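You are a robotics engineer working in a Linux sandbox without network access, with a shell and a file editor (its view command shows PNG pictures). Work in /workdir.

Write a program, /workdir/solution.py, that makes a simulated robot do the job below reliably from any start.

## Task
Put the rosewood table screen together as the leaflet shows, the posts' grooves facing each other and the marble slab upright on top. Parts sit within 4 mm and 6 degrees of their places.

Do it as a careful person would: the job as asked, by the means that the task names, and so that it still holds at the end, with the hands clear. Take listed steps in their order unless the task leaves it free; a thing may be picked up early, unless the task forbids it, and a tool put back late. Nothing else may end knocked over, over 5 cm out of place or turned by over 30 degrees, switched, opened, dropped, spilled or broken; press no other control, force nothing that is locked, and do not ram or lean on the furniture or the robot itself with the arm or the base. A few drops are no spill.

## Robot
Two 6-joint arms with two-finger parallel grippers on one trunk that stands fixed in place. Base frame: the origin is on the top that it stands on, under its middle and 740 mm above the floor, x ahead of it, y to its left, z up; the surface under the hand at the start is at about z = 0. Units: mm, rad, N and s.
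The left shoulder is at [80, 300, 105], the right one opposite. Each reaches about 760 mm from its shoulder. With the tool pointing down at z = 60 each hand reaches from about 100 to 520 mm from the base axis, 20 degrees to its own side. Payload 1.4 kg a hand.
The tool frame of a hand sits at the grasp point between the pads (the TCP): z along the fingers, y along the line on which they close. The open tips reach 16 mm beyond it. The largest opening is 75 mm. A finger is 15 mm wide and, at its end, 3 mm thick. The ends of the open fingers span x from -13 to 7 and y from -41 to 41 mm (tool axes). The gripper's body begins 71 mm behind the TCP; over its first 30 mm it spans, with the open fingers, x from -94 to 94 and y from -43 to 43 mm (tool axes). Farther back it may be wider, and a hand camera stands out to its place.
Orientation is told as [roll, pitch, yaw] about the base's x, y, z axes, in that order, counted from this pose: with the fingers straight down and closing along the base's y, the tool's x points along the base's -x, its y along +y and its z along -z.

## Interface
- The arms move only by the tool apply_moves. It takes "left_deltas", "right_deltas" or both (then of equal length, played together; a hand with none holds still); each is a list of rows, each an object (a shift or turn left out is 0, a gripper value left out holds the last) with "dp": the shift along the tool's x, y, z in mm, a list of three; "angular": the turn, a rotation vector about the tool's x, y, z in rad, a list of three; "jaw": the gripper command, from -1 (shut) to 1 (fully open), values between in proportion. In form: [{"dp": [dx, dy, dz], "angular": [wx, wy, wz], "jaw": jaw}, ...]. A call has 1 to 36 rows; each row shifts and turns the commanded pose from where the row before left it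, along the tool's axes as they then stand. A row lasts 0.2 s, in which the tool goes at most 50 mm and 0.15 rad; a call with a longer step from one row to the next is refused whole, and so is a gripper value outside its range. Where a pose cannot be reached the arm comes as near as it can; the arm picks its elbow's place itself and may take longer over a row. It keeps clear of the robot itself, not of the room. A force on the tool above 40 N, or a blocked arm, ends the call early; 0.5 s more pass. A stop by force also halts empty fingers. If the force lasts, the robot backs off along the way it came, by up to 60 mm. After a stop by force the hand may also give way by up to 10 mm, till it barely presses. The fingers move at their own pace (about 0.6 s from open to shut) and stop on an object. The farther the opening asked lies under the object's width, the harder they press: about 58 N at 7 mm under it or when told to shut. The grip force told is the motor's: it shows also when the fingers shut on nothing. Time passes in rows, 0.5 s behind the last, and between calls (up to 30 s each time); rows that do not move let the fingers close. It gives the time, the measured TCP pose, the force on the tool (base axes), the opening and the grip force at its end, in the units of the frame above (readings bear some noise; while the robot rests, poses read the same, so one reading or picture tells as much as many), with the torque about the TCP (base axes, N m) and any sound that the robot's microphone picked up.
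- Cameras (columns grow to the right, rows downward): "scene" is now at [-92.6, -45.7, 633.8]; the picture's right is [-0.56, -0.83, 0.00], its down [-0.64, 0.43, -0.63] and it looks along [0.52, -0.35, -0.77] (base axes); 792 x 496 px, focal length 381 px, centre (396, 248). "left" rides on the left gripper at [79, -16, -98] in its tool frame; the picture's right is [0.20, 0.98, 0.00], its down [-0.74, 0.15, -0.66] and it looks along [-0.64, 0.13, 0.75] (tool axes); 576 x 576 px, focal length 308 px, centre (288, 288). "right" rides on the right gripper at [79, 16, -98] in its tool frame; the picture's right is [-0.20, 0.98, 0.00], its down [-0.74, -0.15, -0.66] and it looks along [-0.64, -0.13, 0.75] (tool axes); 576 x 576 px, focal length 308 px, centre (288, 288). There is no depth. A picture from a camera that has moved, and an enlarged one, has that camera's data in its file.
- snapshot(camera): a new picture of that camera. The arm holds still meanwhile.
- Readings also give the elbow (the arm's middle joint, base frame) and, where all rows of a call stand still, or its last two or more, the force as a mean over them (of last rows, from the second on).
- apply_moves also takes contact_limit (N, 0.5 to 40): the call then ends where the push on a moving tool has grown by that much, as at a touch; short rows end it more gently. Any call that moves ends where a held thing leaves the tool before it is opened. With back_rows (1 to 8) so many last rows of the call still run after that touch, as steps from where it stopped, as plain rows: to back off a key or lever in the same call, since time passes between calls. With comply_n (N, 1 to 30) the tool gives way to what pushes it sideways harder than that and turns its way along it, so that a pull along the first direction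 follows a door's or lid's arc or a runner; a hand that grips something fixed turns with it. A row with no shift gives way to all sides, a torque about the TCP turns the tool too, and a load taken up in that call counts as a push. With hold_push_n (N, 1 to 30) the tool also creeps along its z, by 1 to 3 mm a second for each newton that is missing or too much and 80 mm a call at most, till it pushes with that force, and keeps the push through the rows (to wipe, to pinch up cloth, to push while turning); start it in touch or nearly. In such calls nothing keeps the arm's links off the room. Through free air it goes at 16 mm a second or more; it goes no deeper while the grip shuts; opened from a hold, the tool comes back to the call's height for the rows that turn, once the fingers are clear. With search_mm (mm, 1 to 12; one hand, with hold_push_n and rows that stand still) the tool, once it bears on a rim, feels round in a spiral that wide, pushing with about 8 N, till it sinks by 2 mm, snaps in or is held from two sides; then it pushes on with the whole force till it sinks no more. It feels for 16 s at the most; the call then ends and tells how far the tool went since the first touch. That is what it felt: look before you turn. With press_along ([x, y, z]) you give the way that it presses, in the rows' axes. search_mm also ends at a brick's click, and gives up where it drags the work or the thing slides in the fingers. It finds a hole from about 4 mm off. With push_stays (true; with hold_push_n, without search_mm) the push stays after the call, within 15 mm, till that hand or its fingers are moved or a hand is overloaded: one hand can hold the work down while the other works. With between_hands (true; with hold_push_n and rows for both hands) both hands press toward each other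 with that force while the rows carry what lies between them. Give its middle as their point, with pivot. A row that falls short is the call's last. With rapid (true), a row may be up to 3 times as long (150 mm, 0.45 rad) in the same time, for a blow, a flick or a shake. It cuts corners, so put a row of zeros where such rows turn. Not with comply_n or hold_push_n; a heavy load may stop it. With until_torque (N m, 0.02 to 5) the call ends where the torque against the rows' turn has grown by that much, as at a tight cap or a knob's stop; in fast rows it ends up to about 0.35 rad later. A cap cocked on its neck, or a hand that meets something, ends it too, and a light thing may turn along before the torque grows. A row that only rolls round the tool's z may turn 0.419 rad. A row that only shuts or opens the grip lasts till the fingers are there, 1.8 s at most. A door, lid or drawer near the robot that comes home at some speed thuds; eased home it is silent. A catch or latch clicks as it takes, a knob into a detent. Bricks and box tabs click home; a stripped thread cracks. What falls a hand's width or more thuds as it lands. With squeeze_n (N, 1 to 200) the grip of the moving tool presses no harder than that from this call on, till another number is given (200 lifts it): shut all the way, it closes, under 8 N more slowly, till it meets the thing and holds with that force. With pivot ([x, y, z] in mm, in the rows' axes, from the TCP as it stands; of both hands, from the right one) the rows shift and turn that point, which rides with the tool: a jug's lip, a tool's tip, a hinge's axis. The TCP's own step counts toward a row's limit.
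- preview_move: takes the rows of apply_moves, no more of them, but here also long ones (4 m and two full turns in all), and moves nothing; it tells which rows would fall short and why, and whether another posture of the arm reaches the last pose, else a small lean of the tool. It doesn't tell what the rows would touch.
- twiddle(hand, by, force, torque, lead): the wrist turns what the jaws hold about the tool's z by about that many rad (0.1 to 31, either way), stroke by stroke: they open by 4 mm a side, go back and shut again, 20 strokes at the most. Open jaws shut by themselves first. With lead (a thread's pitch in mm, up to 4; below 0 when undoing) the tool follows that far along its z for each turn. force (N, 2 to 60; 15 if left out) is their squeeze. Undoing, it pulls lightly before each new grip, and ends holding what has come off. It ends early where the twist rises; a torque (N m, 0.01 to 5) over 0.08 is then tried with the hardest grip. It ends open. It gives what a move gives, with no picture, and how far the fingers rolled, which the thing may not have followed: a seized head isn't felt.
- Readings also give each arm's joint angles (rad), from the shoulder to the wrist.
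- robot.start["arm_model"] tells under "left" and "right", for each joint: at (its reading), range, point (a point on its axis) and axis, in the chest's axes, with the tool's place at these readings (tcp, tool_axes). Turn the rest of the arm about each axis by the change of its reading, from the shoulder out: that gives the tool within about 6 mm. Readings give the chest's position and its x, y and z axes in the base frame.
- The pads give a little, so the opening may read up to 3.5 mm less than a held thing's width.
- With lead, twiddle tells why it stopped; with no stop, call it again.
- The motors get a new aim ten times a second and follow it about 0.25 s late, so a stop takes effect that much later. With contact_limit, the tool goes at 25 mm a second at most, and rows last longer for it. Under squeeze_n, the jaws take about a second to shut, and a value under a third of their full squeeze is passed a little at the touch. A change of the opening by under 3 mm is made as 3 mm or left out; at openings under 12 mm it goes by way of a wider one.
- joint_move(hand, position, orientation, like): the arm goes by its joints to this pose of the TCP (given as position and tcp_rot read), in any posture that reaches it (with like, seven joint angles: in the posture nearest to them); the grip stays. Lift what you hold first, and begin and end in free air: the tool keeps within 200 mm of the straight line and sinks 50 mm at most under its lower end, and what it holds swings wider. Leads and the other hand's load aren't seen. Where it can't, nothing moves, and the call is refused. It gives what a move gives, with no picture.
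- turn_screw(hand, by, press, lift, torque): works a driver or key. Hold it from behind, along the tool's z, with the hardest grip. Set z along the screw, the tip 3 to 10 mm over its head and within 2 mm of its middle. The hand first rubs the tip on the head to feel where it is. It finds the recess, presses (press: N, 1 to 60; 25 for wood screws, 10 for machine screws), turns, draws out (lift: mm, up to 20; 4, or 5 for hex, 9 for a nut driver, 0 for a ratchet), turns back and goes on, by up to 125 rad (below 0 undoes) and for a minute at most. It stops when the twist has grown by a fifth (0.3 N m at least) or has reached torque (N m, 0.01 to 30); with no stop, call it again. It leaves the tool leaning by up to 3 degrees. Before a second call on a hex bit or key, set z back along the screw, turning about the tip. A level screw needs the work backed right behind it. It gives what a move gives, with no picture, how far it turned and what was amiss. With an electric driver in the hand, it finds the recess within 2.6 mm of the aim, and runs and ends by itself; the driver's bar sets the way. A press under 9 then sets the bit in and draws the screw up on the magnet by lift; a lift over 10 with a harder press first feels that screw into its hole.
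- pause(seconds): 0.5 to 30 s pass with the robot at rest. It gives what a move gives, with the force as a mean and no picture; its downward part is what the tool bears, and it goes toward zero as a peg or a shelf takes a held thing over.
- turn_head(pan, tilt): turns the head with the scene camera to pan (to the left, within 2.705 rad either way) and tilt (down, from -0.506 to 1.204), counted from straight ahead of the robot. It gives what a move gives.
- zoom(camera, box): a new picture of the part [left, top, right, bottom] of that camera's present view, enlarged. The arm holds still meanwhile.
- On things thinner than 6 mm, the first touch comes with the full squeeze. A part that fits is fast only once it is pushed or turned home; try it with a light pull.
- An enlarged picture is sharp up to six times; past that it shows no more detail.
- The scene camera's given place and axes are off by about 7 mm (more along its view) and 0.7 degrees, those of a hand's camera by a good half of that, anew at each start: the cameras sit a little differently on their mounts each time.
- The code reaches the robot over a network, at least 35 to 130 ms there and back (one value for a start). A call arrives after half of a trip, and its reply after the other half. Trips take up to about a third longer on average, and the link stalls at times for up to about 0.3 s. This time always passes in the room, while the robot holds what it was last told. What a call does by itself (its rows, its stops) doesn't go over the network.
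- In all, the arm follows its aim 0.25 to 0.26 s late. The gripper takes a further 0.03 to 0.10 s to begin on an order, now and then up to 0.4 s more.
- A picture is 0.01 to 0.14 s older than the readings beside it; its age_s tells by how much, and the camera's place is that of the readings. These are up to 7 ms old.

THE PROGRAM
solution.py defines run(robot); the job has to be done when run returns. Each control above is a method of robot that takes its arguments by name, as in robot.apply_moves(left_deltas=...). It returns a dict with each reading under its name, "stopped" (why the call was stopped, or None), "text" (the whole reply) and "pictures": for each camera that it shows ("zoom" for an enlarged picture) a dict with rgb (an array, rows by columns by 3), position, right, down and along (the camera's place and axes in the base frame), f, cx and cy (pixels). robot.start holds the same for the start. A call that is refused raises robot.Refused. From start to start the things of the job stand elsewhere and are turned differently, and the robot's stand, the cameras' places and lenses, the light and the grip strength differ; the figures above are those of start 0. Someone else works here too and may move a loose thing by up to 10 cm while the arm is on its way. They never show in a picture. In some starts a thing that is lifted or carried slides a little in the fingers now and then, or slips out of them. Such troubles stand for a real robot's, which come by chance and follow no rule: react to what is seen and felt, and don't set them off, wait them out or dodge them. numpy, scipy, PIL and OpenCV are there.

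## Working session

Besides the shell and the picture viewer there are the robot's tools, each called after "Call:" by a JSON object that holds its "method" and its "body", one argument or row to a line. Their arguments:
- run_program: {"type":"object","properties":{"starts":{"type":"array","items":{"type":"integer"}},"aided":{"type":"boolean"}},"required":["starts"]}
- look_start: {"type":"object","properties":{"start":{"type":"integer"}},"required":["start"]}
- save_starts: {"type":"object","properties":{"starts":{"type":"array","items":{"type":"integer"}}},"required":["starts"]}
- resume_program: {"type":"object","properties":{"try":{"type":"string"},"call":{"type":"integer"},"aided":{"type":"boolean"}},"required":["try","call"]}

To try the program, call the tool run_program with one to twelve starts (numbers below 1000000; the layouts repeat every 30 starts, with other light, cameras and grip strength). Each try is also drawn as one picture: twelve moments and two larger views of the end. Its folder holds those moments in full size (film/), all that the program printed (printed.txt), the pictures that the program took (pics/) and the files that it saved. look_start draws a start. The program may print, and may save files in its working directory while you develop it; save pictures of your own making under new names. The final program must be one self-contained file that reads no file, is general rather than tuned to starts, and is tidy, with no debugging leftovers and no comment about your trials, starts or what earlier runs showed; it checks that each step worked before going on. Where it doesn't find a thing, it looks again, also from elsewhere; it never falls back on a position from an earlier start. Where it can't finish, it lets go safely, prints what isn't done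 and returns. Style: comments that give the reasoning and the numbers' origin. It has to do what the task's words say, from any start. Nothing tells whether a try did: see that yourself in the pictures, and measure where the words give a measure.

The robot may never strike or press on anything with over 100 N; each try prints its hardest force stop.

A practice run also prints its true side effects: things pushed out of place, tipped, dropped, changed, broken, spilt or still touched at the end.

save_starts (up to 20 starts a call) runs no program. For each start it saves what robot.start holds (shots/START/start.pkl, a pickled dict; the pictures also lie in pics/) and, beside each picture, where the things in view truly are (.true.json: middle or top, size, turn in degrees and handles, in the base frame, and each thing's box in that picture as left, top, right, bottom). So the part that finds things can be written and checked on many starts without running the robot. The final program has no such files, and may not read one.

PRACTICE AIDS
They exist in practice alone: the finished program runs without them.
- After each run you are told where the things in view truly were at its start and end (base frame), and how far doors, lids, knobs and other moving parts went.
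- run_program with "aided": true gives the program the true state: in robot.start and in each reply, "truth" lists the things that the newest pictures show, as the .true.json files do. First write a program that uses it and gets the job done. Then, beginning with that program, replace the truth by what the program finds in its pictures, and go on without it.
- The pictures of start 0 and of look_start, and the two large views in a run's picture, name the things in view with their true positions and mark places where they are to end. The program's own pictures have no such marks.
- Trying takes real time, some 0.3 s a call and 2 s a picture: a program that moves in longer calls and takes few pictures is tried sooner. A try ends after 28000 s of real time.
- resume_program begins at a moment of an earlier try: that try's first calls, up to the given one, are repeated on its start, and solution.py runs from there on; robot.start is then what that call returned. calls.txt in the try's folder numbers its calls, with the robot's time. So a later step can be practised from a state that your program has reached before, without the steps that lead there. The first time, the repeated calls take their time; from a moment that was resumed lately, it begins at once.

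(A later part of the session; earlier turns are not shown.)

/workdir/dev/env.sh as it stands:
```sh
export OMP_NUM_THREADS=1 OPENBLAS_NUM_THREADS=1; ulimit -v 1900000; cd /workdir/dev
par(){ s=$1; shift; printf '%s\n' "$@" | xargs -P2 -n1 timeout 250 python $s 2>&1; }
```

```bash
cd /workdir/dev; . ./env.sh; wc -l ../src/*.py; ls ../runs | tail -8; cat build.py; cat dbg.py
```

```text
   224 ../src/a_geometry.py
   119 ../src/b_parts.py
   128 ../src/c_body.py
   185 ../src/d_belief.py
   337 ../src/e_vision.py
    99 ../src/f_grasps.py
   549 ../src/g_plan.py
   164 ../src/h_arm.py
   284 ../src/i_eyes.py
   484 ../src/j_job.py
  2573 total
023_start36
023_start7
024_start12
025_start35
025_start43
025_start46
025_start50
025_start60
import glob,sys,base64,zlib
src=''.join(open(f).read() for f in sorted(glob.glob('/workdir/src/[a-z]_*.py'))).rstrip()+'\n'
open('/workdir/dev/core.py','w').write(src)
if len(sys.argv)>1:
    extra=''
    for f in sys.argv[1:]:
        if f.endswith('.py'): extra+='\n'+open('/workdir/dev/'+f).read()
        elif f.endswith('.pkl'): extra+='\nSTATE=%r\n'%base64.b64encode(zlib.compress(open(f,'rb').read())).decode()
        elif '=' in f: extra+='\nOPT.update(%s)\n'%f
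    open('/workdir/solution.py','w').write(src+extra)

# ======================= development appendix =======================
import pickle as _pk, time as _tm, traceback as _tb, base64 as _b64, zlib as _zl, sys as _sys
np.set_printoptions(precision=1, suppress=True, linewidth=220)
_LOG = open('log.txt', 'w'); _S = dict(calls=0, n=0, t0=_tm.time(), truth=None, t=0, pics=0)
OPT = dict(overlay=True, maxsteps=99)
def L(*a): print(f"[{_S['calls']}]", *a, file=_LOG, flush=True)
_print = print
def P(*a): _print(*a, flush=True); L('##', *a)
def print(*a, **k): _print(*a, **k) if k else P(f"c{_S['calls']}", *a)
def tw(T): return untwist(T) * [1, 1, 1, 1 / DEG, 1 / DEG, 1 / DEG]
class _Robot:
    def __init__(s, r): s.r = r; s.start = r.start; s.Refused = r.Refused
    def __getattr__(s, n):
        f = getattr(s.r, n)
        def g(**k):
            _S['calls'] += 1; r = f(**k); _S['t'] = r.get('t', _S['t'])
            if n in ('zoom', 'snapshot'): _S['pics'] += 1
            if r.get('truth'): _S['truth'] = r['truth']
            if r.get('stopped'): L('## STOP', n, r['stopped'])
            _S['last'] = r if 'right_ft_force' in r else _S.get('last')
            for key in r:
                if 'sound' in key and r[key]: P('SOUND', r[key])
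            return r
        return g
def _overlay(view, members, pose, others, text, size=400):
    edges, _ = visible_edges(view, members, pose, others)
    px = view.project(apply(pose, edges.points)); im = (255 * (view.rgb / 255) ** 0.7).astype(np.uint8)
    if len(px): lo = px.min(0) - 25; hi = px.max(0) + 25; c = (lo + hi) / 2; h = max(hi - lo) / 2
    else: c = view.size / 2; h = max(view.size) / 2
    s = size / (2 * h); M = np.array([[s, 0, size / 2 - s * c[0]], [0, s, size / 2 - s * c[1]]])
    im = cv2.warpAffine(im, M, (size, size), flags=cv2.INTER_CUBIC)
    for p, w in zip(px, edges.weights):
        q = M @ [*p, 1]; cv2.circle(im, (int(round(q[0])), int(round(q[1]))), 0, (0, 255, 0) if w == 1 else (0, 255, 255), 1)
    cv2.putText(im, text, (3, 12), 0, 0.42, (255, 255, 0), 1)
    return im
_OV = []
def _wrap(cls, name):
    def deco(f):
        o = getattr(cls, name); setattr(cls, name, lambda s, *a, **k: f(o, s, *a, **k))
    return deco
@_wrap(Eyes, 'fit')
def _(o, s, view, name, *a, **k):
    f = o(s, view, name, *a, **k); _S.setdefault('fits', []).append((name, f, s.belief.relative(view.camera, name)[0], s.model(view, name))); return f
def _report(view, res, taken=None):
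    fits = _S.pop('fits', []); good = [x for x in fits if x[1]]
    if not good: return
    name, f, exp, (mem, oth) = max(good, key=lambda x: x[1].support if res == 'id' or str(res).startswith('risen') else 2 * (x[1] is taken) + (x is fits[0]))
    txt = f"{len(_OV)} c{_S['calls']} {view.camera[0]} {name} {res}{'-MOVED' if taken else ''} " + '/'.join(f'{x[1].support:.2f}' for x in good) + f' sh{f.shown:.2f}'
    L('  fit', txt, 'f', round(view.focal), tw(inverse(exp) @ f.pose))
    _OV.append(cv2.imencode('.jpg', _overlay(view, mem, f.pose, oth, txt)[..., ::-1], [1, 90])[1])
@_wrap(Eyes, 'recognise')
def _(o, s, view, name, *a, **k):
    _S.pop('fits', None); _S['taken'] = None; r = o(s, view, name, *a, **k); _report(view, r, _S['taken']); return r
_outdoes = outdoes
def outdoes(view, a, b):
    r = _outdoes(view, a, b)
    if r: _S['taken'] = a
    return r
_slide_of = slide_of
def slide_of(*a):
    r = _slide_of(*a)
    if r: L('## slab slid', r)
    return r
@_wrap(Job, 'progress')
def _(o, s):
    r = o(s)
    if s.belief.parent.get('slab') == 'stand' and _S.get('prog') != _S['calls']:
        _S['prog'] = _S['calls']; L('## offsets', *[f"{n}{(s.belief.local[n] @ [*shape_of(n).centre, 1] - SEATS[k] @ [*shape_of(n).centre, 1])[:3]}" for k, n in r[0].items() if kind_of(n) in ('post', 'slab')])
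    return r
@_wrap(Eyes, 'credit')
def _(o, s, view, name, fit):
    r = o(s, view, name, fit); L(f'    credit {name} support {fit.support:.2f} match {(r - fit.support) / 0.4 + 0.7:.2f} size {fit.edges.weights.sum():.0f}'); return r
@_wrap(Eyes, 'view')
def _(o, s, *a, **k):
    _S['view'] = o(s, *a, **k); return _S['view']
@_wrap(Eyes, 'identify')
def _(o, s, *a, **k):
    _S.pop('fits', None); r = o(s, *a, **k); _report(_S['view'], 'id'); return r
_OBS = []
@_wrap(Belief, 'observe')
def _(o, s, observer, name, measured, information):
    if observer: _OBS.append(dict(call=_S['calls'], observer=observer, name=name, measured=measured, information=information, parent=s.parent[name], local=s.local[name], cam=s.local[observer],
                     head=s.local.get('head'), joints=dict(s.joints), lag=dict(s.lag), load=dict(s.load)))
    return o(s, observer, name, measured, information)
@_wrap(Arm, 'learn')
def _(o, s, goal, *a):
    L('    learn miss', s.miss(goal), 'lead', s.lead * 1000); return o(s, goal, *a)
@_wrap(Job, 'rub')
def _(o, s, arm, hand, point, hop, radius):
    m = arm.miss(hand, point); r = o(s, arm, hand, point, hop, radius); L('## rub', np.abs(radius).max().round(1), m, '->', arm.miss(hand, point)); _S['seq'][-1] += '*'; return r
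@_wrap(Arm, 'line')
def _(o, s, goals, *a, **k):
    r = o(s, goals, *a, **k); g = np.reshape(goals, (-1, 4, 4))[-1]
    L('   line to', g[:3, 3], 'miss', s.miss(g), 'F', np.array(_S['last'][s.side + '_ft_force']), 'w', round(s.opening(), 1)); return r
@_wrap(Arm, 'settle')
def _(o, s, goal, back, tol, point=(0, 0, 0)):
    r = o(s, goal, back, tol, point); L('   settled', s.miss(goal, point), 'rot', tw(inverse(s.pose()) @ goal)[3:], 'F', np.array(_S['last'][s.side + '_ft_force'])); return r
@_wrap(Arm, 'swing')
def _(o, s, q):
    r = o(s, q); q = q[-1]; L('   swing', s.side, q.round(2).tolist(), 'err mrad', (q - s.joints()) * 1000); return r
@_wrap(Arm, 'set_opening')
def _(o, s, w):
    r = o(s, w); L('   jaw', w, '->', s.opening()); return r
def _desc(m):
    h = m.goal @ m.grasp.pose
    return f"{m.name}:{m.side[0]} -> {m.seat or (m.goal[:2, 3].round().tolist(), round(np.degrees(np.arctan2(m.goal[1, 0], m.goal[0, 0]))))} tilt {np.degrees(np.arccos(min(1,-h[2, 2]))):.0f} drop {m.drop}"
@_wrap(Planner, 'next_move')
def _(o, s, *a, **k):
    t = _tm.time(); m = o(s, *a, **k)
    L(f"## c{_S['calls']} {_tm.time() - _S['t0']:.0f}s plan({_tm.time() - t:.0f}s)", m and _desc(m)); m and L('ways', m.ways); _S.setdefault('seq', []).append(m and m.name[0] + m.name[-1] + m.side[0] + ('' if m.seat else '>')); return m
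@_wrap(Job, 'take_stock')
def _(o, s):
    if s.troubles > OPT.get('maxtroubles', 4): raise SystemError('max troubles')
    L('## take stock'); return o(s)
@_wrap(Job, 'way_down')
def _(o, s, name, spot):
    r = o(s, name, spot)
    if spot.parent == 'stand' and kind_of(name) in BARS: L('   tops', *[(s.belief.local[p] @ [4, 0, 125, 1])[:2] for p in s.posts()])
    return r
@_wrap(Eyes, 'has_risen')
def _(o, s, cam, name):
    _S.pop('fits', None); r = o(s, cam, name); _report(_S['view'], f'risen{r}'); return r
@_wrap(Job, 'step')
def _(o, s):
    _S['n'] += 1
    if _S['n'] > OPT['maxsteps'] or s.troubles > OPT.get('maxtroubles', 4): raise SystemError('max steps')
    _save(s, f"state_{_S['calls']}.pkl")
    for n, T in s.belief.scene().items(): L('  at', n, (T @ [*shape_of(n).centre, 1])[:3], 'rel', tw(s.belief.local[n]))
    return o(s)
class _Pk(_pk.Pickler):
    def persistent_id(s, o):
        if isinstance(o, _Robot): return 'robot'
        if isinstance(o, np.ndarray) and o.ndim == 3 and o.size > 300000: return 'img'
        if isinstance(o, type) and o.__name__ in globals() and globals()[o.__name__] is o and o.__module__ == Job.__module__: return 'cls' + o.__name__
def _dump(o):
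    if isinstance(o, _Robot): return ('@robot',)
    if isinstance(o, Belief) and _S.get('inb'): return ('@belief',)
    if type(o).__name__ in ('Job', 'Belief', 'Arm', 'Eyes', 'View', 'Room'):
        return ('@obj', type(o).__name__, {k: [] if k == 'failed' else _dump(v) for k, v in vars(o).items() if k not in ('rgb', 'channels', 'robot', 'belief', 'arms', 'nominal')})
    if isinstance(o, dict): return {k: _dump(v) if k != 'failed' else [] for k, v in o.items()}
    return o
def _load(o):
    if isinstance(o, tuple) and o and isinstance(o[0], str) and o[0] == '@obj':
        x = object.__new__(globals()[o[1]]); x.__dict__.update({k: _load(v) for k, v in o[2].items()}); return x
    if isinstance(o, dict): return {k: _load(v) for k, v in o.items()}
    return o
def _save(job, path):
    try: _pk.dump(dict(job=_dump(job), belief=_dump(job.belief), arms=_dump(job.arms), calls=_S['calls']), open(path, 'wb'))
    except Exception as e: P('save failed', repr(e))
def _restore(d, robot, job=None):
    d = _load(d); j = d['job']
    if job is not None: job.__dict__.update(vars(j)); j = job
    j.belief = d['belief']; j.arms = d['arms']; _S['calls'] = d['calls']
    for x in (j.eyes, *j.arms.values()): x.robot = robot; x.belief = j.belief
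    j.eyes.arms = j.arms; j.robot = robot; j.room.belief = j.belief
    for k, a in j.arms.items():
        a.nominal = NOMINAL[k]
        if not hasattr(a, 'goal'): a.goal = a.nominal.joints(a.aim); a.heading = np.zeros(6); a.lead = np.zeros(6)
        if np.isscalar(j.belief.load[k]): j.belief.load[k] = NO_LOAD
    return j
STATE = None
_run = run
def run(robot):
    R = _Robot(robot)
    globals().update({k: v for k, v in OPT.items() if k.isupper()})
    if STATE:
        d = _pk.loads(_zl.decompress(_b64.b64decode(STATE)))
        Job.__init__ = lambda s, r: _restore(d, r, s) and None
        Job.wake = lambda s: None
        if not OPT.get('stock'):
            _w, _t = Job.withdraw, Job.take_stock
            def _once(s): Job.withdraw, Job.take_stock = _w, _t
            Job.withdraw = lambda s: None; Job.take_stock = _once
    try: _run(R)
    except Exception as e: P('EXC', repr(e)); L(_tb.format_exc()); isinstance(e, (Trouble, SystemError)) or print(''.join(_tb.format_tb(e.__traceback__)[-2:])[-400:])
    _pk.dump(_OV, open('ov.pkl', 'wb')); _pk.dump(_OBS, open('obs.pkl', 'wb'))
    P(*_S.get('seq', [])); P(f"end calls {_S['calls']} pics {_S['pics']} real {_tm.time() - _S['t0']:.0f}s sim {_S['t']:.0f}s")
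```

```bash
cd /workdir/src; cat j_job.py
```

```text
# ---------------------------------------------------------------------------------------------
# The job
# ---------------------------------------------------------------------------------------------

PRACTICE_VIEWS = 6
PUSH = 2.5             # N; enough to overcome the joints' friction and slide down a chamfer
# Where a part that has landed on a rim is tried, and how widely it is rubbed there: (x, y, radius).
# A chamfer catches it from 1.5 mm off.  For a bar, x is the way that frees it from a post's top.
PEG_TRIES = ((0, 0, 1.6), (0, 0, 2.4), (0, 0, 3.2), (-3.5, 0, 2.4), (1.5, 3.5, 2.4), (1.5, -3.5, 2.4),
             (-2.5, 4.5, 2.4), (-2.5, -4.5, 2.4), (4.5, 0, 2.4), (-6.5, 0, 2.4))
BAR_TRIES = ((0, 0, 3), (1.5, 2.5, 3), (1.5, -2.5, 3), (4, 0, 4), (2, 5, 3), (2, -5, 3), (6.5, 0, 5), (9, 0, 5))
# A bar has under 1 mm of play lengthwise, so it goes in one end first: slanted, and moved aside
# so that the shoulder is clear of the post while the tenon is still over the groove.
SLANT, ASIDE = 3.5 * DEG, 2.2
LEAN = spread([0.15, 0.15, 0.05], np.array([0.7, 0.7, 1.2]))    # of a post in its mortise
# Of the 4 mm and 6 degrees that the task allows, the rest is for the error of measuring.
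SEATED, TRUE, SQUARE = 3.5, 2.5, 4.5 * DEG    # the slab is set true twice before less will do
MOST_STEPS, MOST_TROUBLES = 45, 12

# A place for a part: its pose in the parent's frame, how far above that it is let go, and the
# ways from there into free air for the laden hand and for the open one.
Spot = namedtuple('Spot', 'parent pose drop laden_way open_way')
# A stretch of the way down: poses of the hand, the leading point in the tool frame, how far that
# point may be left above its goal, and the (shift, sways) to be tried if it is left higher.
Stage = namedtuple('Stage', 'way point allowed tries')


class Job:
    def __init__(self, robot):
        self.robot, self.belief = robot, Belief()
        self.arms = {side: Arm(robot, self.belief, side) for side in SIDES}
        self.eyes = Eyes(robot, self.belief, self.arms)
        self.room = self.working = None
        self.practised, self.failed = set(), []
        self.steps = self.stand_moves = self.truings = self.troubles = 0

    # ----- Getting about

    def space(self, side):
        return self.room.space(side, bodies_of(self.belief.scene()))

    def skin(self, side):
        """The hand as it is now, with what it holds."""
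        held = [apply(self.belief.local[name], shape_of(name).skin) for name in self.belief.family(side)[1:]]
        return np.vstack([hand_skin(side, round(self.arms[side].opening())), *held])

    def go(self, side, q):
        for _ in range(3):
            if self.arms[side].travel(self.space(side), q, self.skin(side), (ROOMY, 12.0, 6.0)):
                return
            self.arms[side].rear()
        raise Trouble(f'the {side} arm finds no free way')

    def use(self, side):
        """Only one arm is out at a time."""
        if self.working not in (None, side):
            self.go(self.working, self.room.parked[self.working])
        self.working = side

    def wake(self):
        """Draw both arms in, out of the head camera's way."""
        parked, reach = {}, []
        for side, arm in self.arms.items():
            start = arm.joints()
            parked[side] = np.r_[start[0], PARKED[1:]]
            reach += [apply(pose, body.corners) for q in (start, parked[side])
                      for body, pose in NOMINAL[side].bodies(q, WIDEST)]
            # Up first: the hand may start right behind the slab.
            arm.swing([start - [0, 0.3, 0, 0, 0, 0], parked[side]])
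            self.eyes.mount(side)
        self.room = Room(self.belief, parked, np.vstack(reach))

    def withdraw(self):
        """From wherever the working arm is: set down what it holds, back out and draw it in."""
        if self.working is None:
            return
        side, belief = self.working, self.belief
        arm = self.arms[side]
        for name in belief.family(side)[1:]:
            if arm.opening() > 3.0:
                self.set_down(arm)
            self.eyes.forget(name)
        belief.load[side] = NO_LOAD
        if arm.squeezing:
            arm.set_opening(min(arm.opening() + 12, WIDEST))
        self.back_out(arm)
        self.use(None)

    def set_down(self, arm):
        """Lower the hand until it or its load meets something: straight down, or else by the shoulder."""
        space, skin, drops = self.space(arm.side), self.skin(arm.side), np.arange(0, 400, 2.0)
        plumb = space.arm.joints(shift(z=-drops) @ arm.pose())
        for way in (plumb, arm.joints() + np.outer(drops / 400, [0, 1, 0, 0, 0, 0])):
            way = way[:(slack(way) > 0).argmin() or None]
            free = space.clear(apply(space.arm.tool(way), skin), 0.5)
            if not free.all():
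                return arm.follow(way[:free.argmin() + 1:2])

    def back_out(self, arm):
        space, skin = self.space(arm.side), self.skin(arm.side)
        for _ in range(4):
            if space.clear(apply(arm.pose(), skin), ROOMY):
                return
            way = space.way_out(arm.pose(), skin)
            if way is not None:
                return arm.line(along(way, arm.pose()), 5.0)
            arm.rear()

    # ----- Finding things

    def take_stock(self):
        """Check what is known and find what is missing: with the head's camera, then with a hand's."""
        if self.belief.parent.get('slab') == 'stand':
            self.belief.loosen('slab', self.eyes.freedoms('slab')[0])
            self.measure_posts('slab')
        self.eyes.review()
        self.eyes.survey()
        if 'stand' in self.belief.parent or 'holder' in self.belief.parent:
            self.room.widen(self.belief.scene())
            self.look_round()
        if self.eyes.lacking():
            raise Trouble(f"not found: {', '.join(self.eyes.lacking())}")
        self.room.widen(self.belief.scene())

    def look_round(self):
        """Look into the head camera's blind spots, beginning near the things that are known."""
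        table = np.mgrid[0:600:30, -630:631:30, 5:6].reshape(3, -1).T.astype(float)
        table = table[inside(self.room.limits, table)]
        middle = self.belief.pose('stand' if 'stand' in self.belief.parent else 'holder')[:3, 3]
        worth = np.exp(-np.linalg.norm(table - middle, axis=1) / 200) * (0.1 + self.eyes.hidden(table))
        for _ in range(6):
            if not self.eyes.lacking():
                return
            options = []
            for side in SIDES:
                q = self.free_postures(side)
                merit = self.eyes.in_sight(side, q, table) @ worth
                options.append((merit.max(), side, q[np.argsort(-merit)]))
            _, side, q = max(options, key=lambda option: option[0])
            self.peek(side, q)
            worth[self.eyes.in_sight(side, self.arms[side].joints()[None], table)[0]] *= 0.25

    def free_postures(self, side):
        """Random postures with the hand pointing down and so clear that the arm's errors do not matter."""
        random, space, found = np.random.default_rng(self.troubles), self.space(side), []
        for _ in range(15):
            q = random.uniform(JOINT_LOW + 0.2, JOINT_HIGH - 0.2, (10000, 6))
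            tools = NOMINAL[side].tool(q)
            q = q[(tools[:, 2, 2] < -0.4) & (np.abs(tools[:, 2, 3] - 180) < 80)
                  & (np.abs(NOMINAL[side].joints(tools) - q).max(1) < 1e-6)]
            found.append(q[space.fits(q, hand_skin(side, WIDEST)[::9], 45.0)])
        return np.vstack(found)

    def peek(self, side, postures):
        """Look from the first of the postures that the arm can get to."""
        self.use(side)
        space = self.space(side)
        if any(self.arms[side].travel(space, q, hand_skin(side, WIDEST), (35.0, ROOMY)) for q in postures[:20]):
            self.eyes.glance(side)

    def practise(self, side):
        """Look at the stand or the holder from very different postures, to learn the arm's errors."""
        q = self.free_postures(side)
        marks = np.array([self.belief.pose(name)[:3, 3] + 20 * UP for name in ('stand', 'holder')])
        q = q[self.eyes.in_sight(side, q, marks).any(1)]
        chosen = [WORKING_POSTURE]
        for _ in range(min(PRACTICE_VIEWS, len(q))):
            chosen.append(q[np.min([np.linalg.norm(q - other, axis=1) for other in chosen], 0).argmax()])
        del chosen[0]
        while chosen:
            here = self.arms[side].joints()
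            nearest = chosen.pop(np.argmin([np.linalg.norm(here - other) for other in chosen]))
            self.peek(side, q[np.argsort(np.linalg.norm(q - nearest, axis=1))])
        self.practised.add(side)

    def must_see(self, side, names, extras=()):
        """Look with the hand's camera; what is not there, nor for the head's camera, is lost."""
        for name, seen in self.eyes.look(side, [*extras, *names]).items():
            if seen is False and name in names and not self.eyes.look('scene', [name])[name]:
                if self.belief.parent[name] != side:
                    self.eyes.forget(name)
                raise Trouble(f'the {name} is not where it was')

    # ----- Handling

    def grip(self, move, spot):
        name, side, grasp = move[:3]
        arm, belief = self.arms[side], self.belief
        names = [spot.parent, name] if spot.parent else [name]
        on_part, way = inverse(belief.pose(name)) @ move.hand, spot.open_way

        def hand(back=0.0):
            return shift(*back * unit(way[0])) @ belief.pose(name) @ on_part

        arm.set_opening(grasp.opening)
        self.go(side, arm.joints_for(along(way, hand())[-1]))
        self.must_see(side, names)
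        arm.line([*along(way, hand())[-2::-1], hand(22.0)], 10.0)
        self.must_see(side, names)
        arm.settle(hand(RUN_UP), way[0], 1.2)
        arm.line(hand())
        if np.linalg.norm(arm.miss(hand())) > 2.0:
            arm.learn(hand())
            arm.line(hand())
        arm.set_opening(0.0)
        if not holds(arm, grasp):
            raise Trouble(f'the grip on the {name} is {arm.opening():.0f} mm wide')
        belief.hand_over(name, side, grasp.pose)

    def lift(self, move, spot):
        """Take the held part straight up out of the spot, and on into free air."""
        name, side = move[:2]
        arm, belief = self.arms[side], self.belief
        belief.load[side] = WEIGHTS[kind_of(name)], belief.local[name][:3] @ [*shape_of(name).centre, 1]
        entry = entry_of(name, belief.pose(spot.parent) @ spot.pose, spot.parent == 'stand')
        start, way = arm.pose(), belief.pose(name)[:3, Z] if spot.parent == 'holder' else UP    # it may lean there
        lifted = shift(*way * (max(entry[2, 3] - belief.pose(name)[2, 3], 0) + 3)) @ start
        arm.line([start, lifted])
        if spot.parent == 'stand' and any(self.eyes.has_risen(camera, 'stand') for camera in (side, 'scene')):
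            arm.line(start)
            self.let_go(move, spot)
            raise Trouble(f'the {name} sticks in the stand')
        arm.line(along(spot.laden_way, lifted), 8.0)
        self.must_see(side, [name])

    def rub(self, arm, hand, point, hop, sways):
        """Rub a part that has stopped short, with a light push straight down.

        The `sways` are three twists about the point, in the base's axes; the first two go round
        in an ellipse.  Friction would hold the part back, so it gets to a new place by a `hop`.
        """
        here = shift(z=-arm.miss(hand, point)[2]) @ hand
        if hop:
            arm.line([shift(z=6) @ arm.pose(), shift(z=6) @ here, here])
        angles, middle = np.linspace(0, 3 * np.pi, 16), shift(*here[:3] @ [*point, 1])
        ease = np.minimum(1, np.minimum(angles, angles[::-1]) / 1.5)
        motions = (ease * [np.cos(angles), np.sin(angles), np.sin(angles * 5 / 3)]).T @ sways
        arm.line([middle @ twist(motion) @ inverse(middle) @ here for motion in motions], CREEP, PUSH, point)

    def lower(self, arm, stages):
        """Creep down through the stages, until the part stops short and no try helps."""
        aside = np.eye(4)
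        for way, point, allowed, tries in stages:
            arm.line(aside @ way)
            first, tries = aside, list(tries)
            while -arm.miss(aside @ way[-1], point)[2] > allowed:
                if not tries:
                    return
                step, sways = tries.pop(0)
                aside = shift(*step) @ first
                self.rub(arm, aside @ way[-1], point, step.any(), sways)

    def way_down(self, name, spot):
        """The hand's pose over a spot and the stages from there, as things are now believed to be."""
        belief, depth = self.belief, depth_of(name, spot)
        goal, held = belief.pose(spot.parent) @ spot.pose, belief.local[name]
        hand, (lengthwise, across, _) = goal @ inverse(held), goal[:3, :3].T
        foot = apply(inverse(hand), np.r_[goal[:2, 3], apply(goal, shape_of(name).corners)[:, 2].min()][None])[0]
        over, none = shift(z=depth + HOVER) @ hand, np.zeros(3)
        if spot.parent is None:
            if kind_of(name) == 'bracket':
                # Its weight is near the straight edge.  Let go with a lean of 6 degrees that way it
                # falls, but so it does on the rebound from a lean of 1 degree the other way.
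                hand = goal @ turn(Y, 2 * DEG) @ inverse(held)
            return shift(z=HOVER) @ hand, descent(hand, foot, 0.0)
        if spot.parent == 'holder' or name not in BARS:
            tries = [(x * lengthwise + y * across, radius * np.diag([1, 1, 0, 0, 0, 1.3 * DEG])[[0, 1, 5]])
                     for x, y, radius in PEG_TRIES]
            mouth = Stage([shift(z=depth - 5.5) @ hand], foot, 3.0, tries)
            return over, [mouth, *descent(hand, foot, depth - 5.5, tries[:3])]
        # The posts may lean a little, so the bar is lined up with the mouths of their grooves.
        ends = np.array([(inverse(goal) @ belief.pose(post) @ [POST_X - GROOVE_X, 0, POST_LENGTH, 1])[:2]
                         for post in self.posts()])
        span = ends[0] - ends[1]
        mouths = goal @ shift(*ends.mean(0), depth) @ turn(Z, np.arctan(span[1] / span[0]))
        near = np.sign(inverse(held)[0, 0])    # the end on the camera's side goes first
        aside, rise = near * (ASIDE + max(GROOVE_X - abs(span[0]) / 2, 0)), TENON_X * SLANT
        over, first, home, second = (mouths @ shift(x, 0, z) @ turn(Y, near * SLANT) @ inverse(held) for x, z in (
            (-aside, rise + HOVER), (-aside, rise - 5), (aside, rise - 5), (aside, -rise - 5)))
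        stages = [Stage(way, held[:3] @ [end * TENON_X, 0, 0, 1], 2.8,
                        [(y * across - x * end * lengthwise, np.outer([0, radius, 0], [*across, *none]))
                         for x, y, radius in BAR_TRIES]) for way, end in (([first], near), ([home, second], -near))]
        # In the grooves it can only bind, like a drawer; then it is rocked.
        rocks = [(none, size * np.array([[*across, *none], [*none, *across * DEG], [*none, *lengthwise * DEG / 2]]))
                 for size in (2.0, 3.0, 4.0)]
        stages.append(Stage([mouths @ shift(z=-18) @ inverse(held)], foot, 5.0, rocks))
        # Near the seat that would only push the posts aside.
        *high, last = descent(shift(z=spot.drop) @ hand, foot, depth - 18 - spot.drop, rocks)
        return over, [*stages, *high[:-1], high[-1]._replace(tries=()), last._replace(tries=())]

    def posts(self):
        return [name for name in self.belief.family('stand') if kind_of(name) == 'post']

    def measure_posts(self, *names):
        """Whatever has touched the posts may have tipped or righted them."""
        for seat, post in self.progress()[0].items():
            if post in self.posts():
                self.belief.put(post, 'stand', SEATS[seat], LEAN)
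        self.eyes.look('scene', [*names, *self.posts(), 'stand'])

    def put(self, move, spot):
        """Carry the held part to a spot and let it down; tells whether it went home."""
        name, side = move[:2]
        arm, belief = self.arms[side], self.belief
        names = [name, spot.parent] if spot.parent else [name]
        posts = self.posts() if spot.parent == 'stand' and kind_of(name) in BARS else []
        if posts:
            self.measure_posts()

        def entry():
            pose = entry_of(name, belief.pose(spot.parent) @ spot.pose, spot.parent == 'stand')
            return pose @ inverse(belief.local[name])

        def line_up():
            over, stages = self.way_down(name, spot)
            arm.settle(over, UP, 1.0 if spot.parent else 2.0, stages[0].point)

        self.go(side, arm.joints_for(along(spot.laden_way, entry())[-1]))
        self.must_see(side, names, posts)
        arm.line([*along(spot.laden_way, entry())[-2::-1], shift(z=6) @ entry()], 8.0)
        if spot.parent or kind_of(name) == 'bracket':
            self.must_see(side, names, posts)
            line_up()
            # The hand's camera judges distance along its view poorly; the head's looks across it.
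            self.eyes.look('scene', names)
        self.must_see(side, names, posts)
        line_up()
        self.lower(arm, self.way_down(name, spot)[1])
        # Once it is well in, it is let go even if it binds: it sinks by itself, or can be pressed later.
        height = (belief.pose(name) - belief.pose(spot.parent) @ spot.pose)[2, 3]
        return height < max(depth_of(name, spot) - (14.0 if posts else 7.5), 4.0)

    def let_go(self, move, spot):
        name, side, grasp = move[:3]
        arm, belief = self.arms[side], self.belief
        belief.load[side], end = NO_LOAD, arm.pose()
        arm.line(end)    # takes the push off
        belief.put(name, spot.parent, spot.pose, spread(0.2, 0.2))
        belief.loosen(name, 0.1 * self.eyes.freedoms(name)[0])
        arm.set_opening(grasp.opening)
        arm.line(shift(*20 * unit(spot.open_way[0])) @ end)
        arm.line(along(spot.open_way, end), 8.0)
        self.must_see(side, [spot.parent, name] if spot.parent else [name])

    def carry(self, move, source, target):
        """Take the held part to the target; if it will not go in, back to where it came from."""
        arm, at = self.arms[move.side], source
        for spot in (target, target, source):
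            try:
                if at:
                    self.lift(move, at)
                else:
                    self.back_out(arm)
                at = None
                if spot.parent in (None, *self.belief.parent):
                    at = spot
                    if self.put(move, spot):
                        break
                    print(f'The {move.name} does not go home.')
            except Trouble as trouble:
                if not holds(arm, move.grasp):
                    raise
                print(f'Trouble: {trouble}.')
                at = None
        else:
            raise Trouble(f'the {move.name} can be put nowhere')
        self.let_go(move, spot)
        if spot is source:
            raise Trouble(f'the {move.name} had to be put back')

    def true_up(self, move, target):
        """Slide the slab over its seat, which takes rail and posts along, and press it down."""
        self.truings += 1
        stages = self.way_down('slab', target)[1]
        self.arms[move.side].line(stages[-1].way)
        self.lower(self.arms[move.side], [stages[-1]._replace(tries=stages[2].tries)])
        self.let_go(move, target)

    def drag(self, move, target):
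        """Slide the stand with its parts to the target."""
        arm, belief = self.arms[move.side], self.belief
        start = belief.pose('stand')
        way = np.concatenate([start[None], straight(start, target.pose, 20, 0.1)]) @ inverse(belief.local['stand'])
        try:
            arm.line(np.concatenate([shift(z=1) @ way, way[-1:]]), 6.0)
        finally:
            pose = belief.pose('stand')
            pose = shift(*pose[:2, 3]) @ turn(Z, np.arctan2(pose[1, 0], pose[0, 0]))
            belief.put('stand', None, pose, on_table('stand', pose, 4, 3))
        self.let_go(move, target._replace(pose=pose))

    # ----- The whole

    def progress(self):
        """Which part stands in which seat, and which of these seats are done."""
        standing, filled, parts = {}, set(), self.belief.family('stand')[1:]
        for name in parts:
            pose, kind = self.belief.local[name], kind_of(name)
            seat = min((seat for seat in SEATS if kind_of(seat) == kind), key=lambda seat: gap(SEATS[seat], pose)[0])
            standing[seat] = name
            middle, near = shift(*shape_of(name).centre), TRUE if kind == 'slab' and self.truings < 2 else SEATED
            home = any(np.less(gap(SEATS[seat] @ symmetry @ middle, pose @ middle), (near, SQUARE)).all()
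                       for symmetry in SYMMETRIES[kind])
            # The slab cannot be home without the panel, the rail and the posts being so.
            if home or kind in ('post', 'panel', 'rail') and 'panel' in parts:
                filled.add(seat)
        return standing, filled

    def undone(self):
        return [seat for seat in SEATS if seat not in self.progress()[1]]

    def step(self):
        """Plan the next move from what is believed now, and make it."""
        belief, (standing, filled) = self.belief, self.progress()
        self.steps += 1
        move = Planner(self.room, belief.scene(), standing, filled, self.failed).next_move(self.stand_moves < 4)
        if move is None:
            raise Trouble('no way is found to go on')
        self.use(move.side)
        if move.side not in self.practised:
            return self.practise(move.side)
        origin, parent = belief.parent[move.name], 'stand' if move.seat else None
        source = Spot(origin, inverse(belief.pose(origin)) @ move.hand @ inverse(move.grasp.pose), 0, *move.ways[1::-1])
        target = Spot(parent, inverse(belief.pose(parent)) @ move.goal, move.drop, *move.ways[2:])
        self.stand_moves += move.name == 'stand'
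        # A grasp that has led to trouble costs more the next time.
        self.failed.append((move.name, move.side, move.grasp))
        self.grip(move, source)
        if move.name == 'stand' and standing:
            self.drag(move, target)
        elif move.name == 'slab' and origin == 'stand':
            self.true_up(move, target)
        else:
            self.carry(move, source, target)
        self.failed.pop()

    def work(self):
        """Step by step; after any trouble, and at the end, draw back and see how things stand."""
        while self.troubles < MOST_TROUBLES:
            try:
                self.withdraw()
                self.take_stock()
                if not self.undone() or self.steps >= MOST_STEPS:
                    return
                while self.undone() and self.steps < MOST_STEPS:
                    self.step()
            except (Trouble, self.robot.Refused) as trouble:
                self.troubles += 1
                print(f'Trouble: {trouble}.')


def along(way, pose):
    """The pose moved to each corner of a way."""
    return shift(*way.T) @ pose


def depth_of(name, spot):
    """How far a part goes into a spot."""
    return {None: 0.0, 'holder': SLOT_DEPTH, 'stand': TRAVEL.get(kind_of(name))}[spot.parent]


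def descent(hand, point, height, tries=()):
    """Stages from this height down to a pose of the hand, and a little beyond.

    The arm is so soft that an aim even a whole stage below a touch presses with under 10 N.
    """
    heights = np.linspace(height, -2.5, int(max(height + 2.5, 0) / 15) + 2)[1:]
    return [Stage([shift(z=z) @ hand], point, 5.0, tries) for z in heights]


def holds(arm, grasp):
    """The pads give by up to 3.5 mm."""
    return -3.5 < arm.opening() - grasp.width < 2.0


def run(robot):
    job = Job(robot)
    try:
        job.wake()
        job.work()
        job.withdraw()
    except Trouble as trouble:
        print(f'Trouble: {trouble}.')
    print(f"Not done: {', '.join(job.undone())}." if job.undone() else 'The screen is put together.')
```

```bash
cd /workdir/dev; . ./env.sh; python build.py dbg.py maxtroubles=3; cd ../src; cat b_parts.py f_grasps.py
```

```text
# ---------------------------------------------------------------------------------------------
# The kit.  All sizes were measured in enlarged pictures of the parts, to about 0.2 mm.
# ---------------------------------------------------------------------------------------------

FOOT_TOP = 27.6        # height of the stand's feet and beam
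POST_X = 78.0          # centre mortises, from the middle of the stand
BRACKET_Y = 29.0       # outer mortises, from the middle of a foot
POST_LENGTH = 125.0    # above the shoulder
TENON_X = 73.5         # ends of panel, rail and slab, from their middle
GROOVE_X = 74.0        # floors of the grooves, from the middle of the stand
PANEL_HEIGHT = 38.4
RAIL_HEIGHT = 16.0
SLAB_HEIGHT = 165.0
HOLDER_TOP = 20.8
SLOT_DEPTH = 14.8
LEAFLET_TOP = (135.0, 265.0)    # its upper edge, behind and above the lower one


def stand_shape():
    """x along the beam, origin on the table."""
    width = (64.1, 92.0)
    end = prism([(47.8, 0), (63.3, 0), (63.3, 9), (60.9, 16.7), (47.8, 24)], X, width)
    foot = [box(width, (-47.8, 47.8), (3.9, FOOT_TOP))]
    foot += both([end, box(width, (34.5, 47.8), (0, 3.9))], Y)
    beam = box((-64.1, 64.1), (-8.8, 8.8), (14, FOOT_TOP))
    mortises = [box((-6.25, 6.25), (-6.25, 6.25), (9, FOOT_TOP)) + [POST_X, 0, 0]]
    mortises += both([box((-4.25, 4.25), (-9.25, 9.25), (13, FOOT_TOP)) + [POST_X, BRACKET_Y, 0]], Y)
    return Shape(both(foot, X) + [beam], 'rosewood', holes=both(mortises, X))


def post_shape():
    """Upright, groove toward +x, origin at the shoulder above the square tenon."""
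    length = (0, POST_LENGTH)
    return Shape([box((-9, 4), (-10, 10), length), *both([box((4, 9), (4.5, 10), length)], Y),
                  chamfered(6, 6, (-18, 0), below=(1.5, 2))], 'rosewood')


def bracket_shape():
    """Upright, straight edge toward +x, origin at the shoulder above the tenon."""
    carved = [(-16.5, 0), (-17.5, 7), (-13.5, 14.5), (-5.8, 20.5), (-5.5, 31), (-2, 40), (6, 45),
              (7, 55), (11.5, 62), (17.9, 62.7)]
    slices = [prism([low, high, (18, high[1]), (18, low[1])], Y, (-4, 4))
              for low, high in zip(carved, carved[1:])]
    return Shape(slices + [chamfered(9, 4, (-14, 0), below=(1.3, 2))], 'boxwood')


def panel_shape():
    """x along it, origin under its middle (as for the rail and the slab)."""
    return Shape([chamfered(TENON_X, 4, (0, PANEL_HEIGHT), (1.3, 2.5), (1.3, 2.5))], 'boxwood')


def rail_shape():
    section = [(y * side, z) for side in (-1, 1) for y, z in ((7.8, 0), (9, 1.2), (9, 14.8), (7.8, 16))]
    return Shape([prism(section, X, (-68.2, 68.2)),
                  chamfered(TENON_X, 4, (0, RAIL_HEIGHT), (1.3, 2), (1.3, 2))], 'rosewood', rounded=[0])


def slab_shape():
    return Shape([box((-67.8, 67.8), (-7, 7), (0, SLAB_HEIGHT)),
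                  chamfered(TENON_X, 4, (0, 70), below=(1.3, 2.5))], 'rosewood')


def holder_shape():
    """x from the brackets toward the slab, origin on the table under the panel."""
    return Shape([box((-71.7, 64.6), (-86, 86), (0, HOLDER_TOP))], 'boxwood')


def leaflet_shape():
    """An easel, y away from the reader, origin under the middle of its front edge."""
    ridge = [np.multiply(LEAFLET_TOP, k / 6) for k in range(7)] + [(193, 0)]
    slices = [np.unique(prism([a, b, (b[0], 0), (a[0], 0)], X, (-210, 210)), axis=0)
              for a, b in zip(ridge, ridge[1:])]
    return Shape(slices, 'paper', step=8.0)


SHAPES = {'stand': stand_shape(), 'post': post_shape(), 'bracket': bracket_shape(),
          'panel': panel_shape(), 'rail': rail_shape(), 'slab': slab_shape(),
          'holder': holder_shape(), 'leaflet': leaflet_shape()}


def kind_of(name):
    """Things and seats of one kind are told apart by a number: 'post1', 'post2'."""
    return name.rstrip('0123456789')


def shape_of(name):
    return SHAPES[kind_of(name)]


# How things rest on the table, with the middle of their footprint over the origin.
RESTS = {'post': [shift(53.5, 0, 9) @ turn(Y, -90 * DEG)], 'bracket': [shift(z=14)],
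         **{kind: [np.eye(4)] for kind in ('stand', 'rail', 'holder', 'leaflet')}}

# Where the parts stand in the holder as it is delivered.
SLOTS = {**{f'bracket{n + 1}': shift(-48, y, HOLDER_TOP) for n, y in enumerate((-60, -20, 20, 60))},
         'panel': shift(0, 0, 6) @ turn(Z, 90 * DEG), 'slab': shift(46.4, 0, 6) @ turn(Z, 90 * DEG)}

# Where they belong on the stand: grooves and straight edges face inward.
SEATS = {'post1': shift(POST_X, 0, FOOT_TOP) @ turn(Z, np.pi), 'post2': shift(-POST_X, 0, FOOT_TOP),
         **{f'bracket{n + 1}': shift(x * POST_X, y * BRACKET_Y, FOOT_TOP) @ turn(Z, -y * 90 * DEG)
            for n, (x, y) in enumerate(((1, 1), (-1, 1), (1, -1), (-1, -1)))},
         'panel': shift(z=FOOT_TOP), 'rail': shift(z=FOOT_TOP + PANEL_HEIGHT),
         'slab': shift(z=FOOT_TOP + PANEL_HEIGHT + RAIL_HEIGHT)}
BARS = ('panel', 'rail', 'slab')    # these slide down the posts' grooves
ORDER = ('post', 'bracket', *BARS)

# How far a part travels from the mouth of its mortise or grooves down to its seat.
TRAVEL = {'post': 18.0, 'bracket': 14.0, 'panel': POST_LENGTH, 'rail': POST_LENGTH - PANEL_HEIGHT,
          'slab': POST_LENGTH - PANEL_HEIGHT - RAIL_HEIGHT}

# In N, from how far the arm sags under them.
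WEIGHTS = {'stand': 2.5, 'post': 0.4, 'bracket': 0.1, 'panel': 0.4, 'rail': 0.4, 'slab': 3.0}

# Turns that leave a part as it was.
HALF_TURN = turn(Z, np.pi)
BOTH_WAYS = np.array([np.eye(4), HALF_TURN])
SYMMETRIES = {'post': BOTH_WAYS[:1], 'bracket': BOTH_WAYS[:1], 'panel': BOTH_WAYS, 'rail': BOTH_WAYS, 'slab': BOTH_WAYS}


# ---------------------------------------------------------------------------------------------
# Ways to hold each part
# ---------------------------------------------------------------------------------------------

# `pose` is the tool's in the part's frame.  A grasp that is not `square` serves only to lay a part elsewhere.
Grasp = namedtuple('Grasp', 'pose width opening cost square', defaults=[True])
TIP_HALF = 9.5         # half the width of a fingertip
TIP_CLEAR = 3.3        # left between a fingertip and what the part lies on


def grasp_at(tip, azimuth, tilt, width, cost=0.0, roll=0):
    """Grasp with the middle of the fingertips at this point of the part."""
    # The thin parts stand close together in the holder, so the fingers open less for them.
    opening = width + (12 if width < 10 else 16)
    return Grasp(shift(*tip) @ leaning(azimuth, tilt, roll) @ shift(3.5, 0, -17), width, opening, cost)


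def tip_height(floor, tilt):
    return floor + TIP_CLEAR + TIP_HALF * abs(np.sin(tilt * DEG))


def post_grasps():
    grasps = []
    for azimuth in (0, 90, 180, 270):
        half, width = (9, 20) if azimuth % 180 == 0 else (10, 18)
        # From the side: to raise a post that lies (the hand cannot be quite level over the
        # stand, hence the tilts below 90), or only to lay it down elsewhere.
        # The camera sees only up to 80 mm toward the tenon, and the mortise should be in view.
        sides = [(tilt, z, 0, max((z + 26) * np.sin(tilt * DEG) - 58, 0) / 4)
                 for tilt in (48, 55, 63, 72) for z in (34, 44, 55, 70)]
        sides += [(tilt, 55, roll, 1.0) for tilt in (90, 110) for roll in (0, 180)] + [(70, 55, 180, 1.0)]
        for tilt, z, roll, cost in sides:
            # Where no table is in the way, the fingers reach right past the post for a firmer hold.
            for past, extra in [(-tip_height(-half, 90 - tilt), 0.5)] + [(12, 0)] * (tilt < 70 and z < 60):
                tip = turn(Z, azimuth * DEG)[:3, :3] @ [past, 0, z]
                grasps.append(grasp_at(tip, azimuth, tilt, width, cost + extra, roll))
        # From above: to turn a post that stands.
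        for tilt in (12, 24, 36, 48):
            tip = turn(Z, azimuth * DEG)[:3, :3] @ [tilt / 5, 0, POST_LENGTH - 26]
            grasps.append(grasp_at(tip, azimuth, tilt, width, 0.5))
    return grasps


def bracket_grasps():
    """The fingers have to stay off the post, which is 1 mm from the straight edge.

    Either their sloping back edge is toward it, with the hand tilted so that this edge is
    upright, or their straight front edge is, with the camera above the post.  Where the holder
    allows neither, the bracket is stood on the table for a new grip.
    """
    table = (    # azimuth, places of the fingertips, tilts, cost
        (0, ((8, 20), (8, 30)), (0, 12, 24, 34, 42, 48, 55), 0.0),
        (0, ((3, 15),), (42, 48, 55), 1.0),
        (0, ((8, 40),), (-10, 0, 6, 12, 18, 24, 34, 42, 48, 55, 65, 75), 1.0),
        (0, ((12, 50),), (-10, 0, 8, 15, 22, 30), 1.5),
        (180, ((4.5, 20), (4.5, 30)), (-30, -20, -10, 0), 0.5),
        (180, ((6, 42),), (-50, -40, -30, -20, -10, 0, 10), 1.0),
        (180, ((8, 50),), (-15, -10, -5, 0, 5, 10), 1.5))
    return [grasp_at((x, 0, z), azimuth, tilt, 8, cost)
            for azimuth, tips, tilts, cost in table for x, z in tips for tilt in tilts]


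def bar_grasps(floor, width):
    """Panel and rail; held off the middle, the hand fits lower between the posts."""
    return [grasp_at((x, 0, tip_height(floor, tilt)), 0, tilt, width, abs(x) / 30)
            for tilt in (-15, 0, 8, 15, 22, 30, 40) for x in (-48, -36, -24, -12, 0)]


def leaning_rail_grasps():
    """A hand that leans outward reaches farther; the pads then hold the rail by two of its edges."""
    return [Grasp(shift(z=12) @ turn(X, lean * DEG) @ shift(z=-8) @ grasp_at((0, 0, tip_height(0, tilt)), 0, tilt, 18).pose,
                  20.0, 34.0, 4.0, False) for tilt in (0, 20, 35) for lean in (-12, 12)]


def slab_grasps():
    """Over its centre of mass, as deep as the palm allows; so high up the hand has to lean."""
    return [grasp_at((x, 0, SLAB_HEIGHT - depth), 0, tilt, 14, (12 - x) / 10) for x, depth, tilt in (
        (12, 26, 34), (12, 26, 42), (12, 25, 50), (12, 22, 58), (-6, 20, 70), (-10, 17, 82))]


def stand_grasps():
    """By the middle of the beam, which is over its centre of mass."""
    return [grasp_at((0, 0, tip_height(5, tilt)), 0, tilt, 17.6, abs(tilt) / 30) for tilt in (-15, 0, 20, 35)]


def from_both_ends(grasps):
    return grasps + [grasp._replace(pose=HALF_TURN @ grasp.pose) for grasp in grasps]


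GRASPS = {'post': post_grasps(), 'bracket': bracket_grasps(),
          'panel': from_both_ends(bar_grasps(HOLDER_TOP - SLOTS['panel'][2, 3], 8)),
          'rail': from_both_ends(bar_grasps(0, 18) + leaning_rail_grasps()),
          'slab': from_both_ends(slab_grasps()),
          'stand': from_both_ends(stand_grasps())}
# With a post in it the stand is dragged by the end of a foot, or by the beam while there is room.
DRAG_GRASPS = GRASPS['stand'] + from_both_ends([grasp_at((x, -42, tip_height(1, tilt)), 90, tilt, 28, 2.0)
                                                for x in (-POST_X, POST_X) for tilt in (44, 52)])
```

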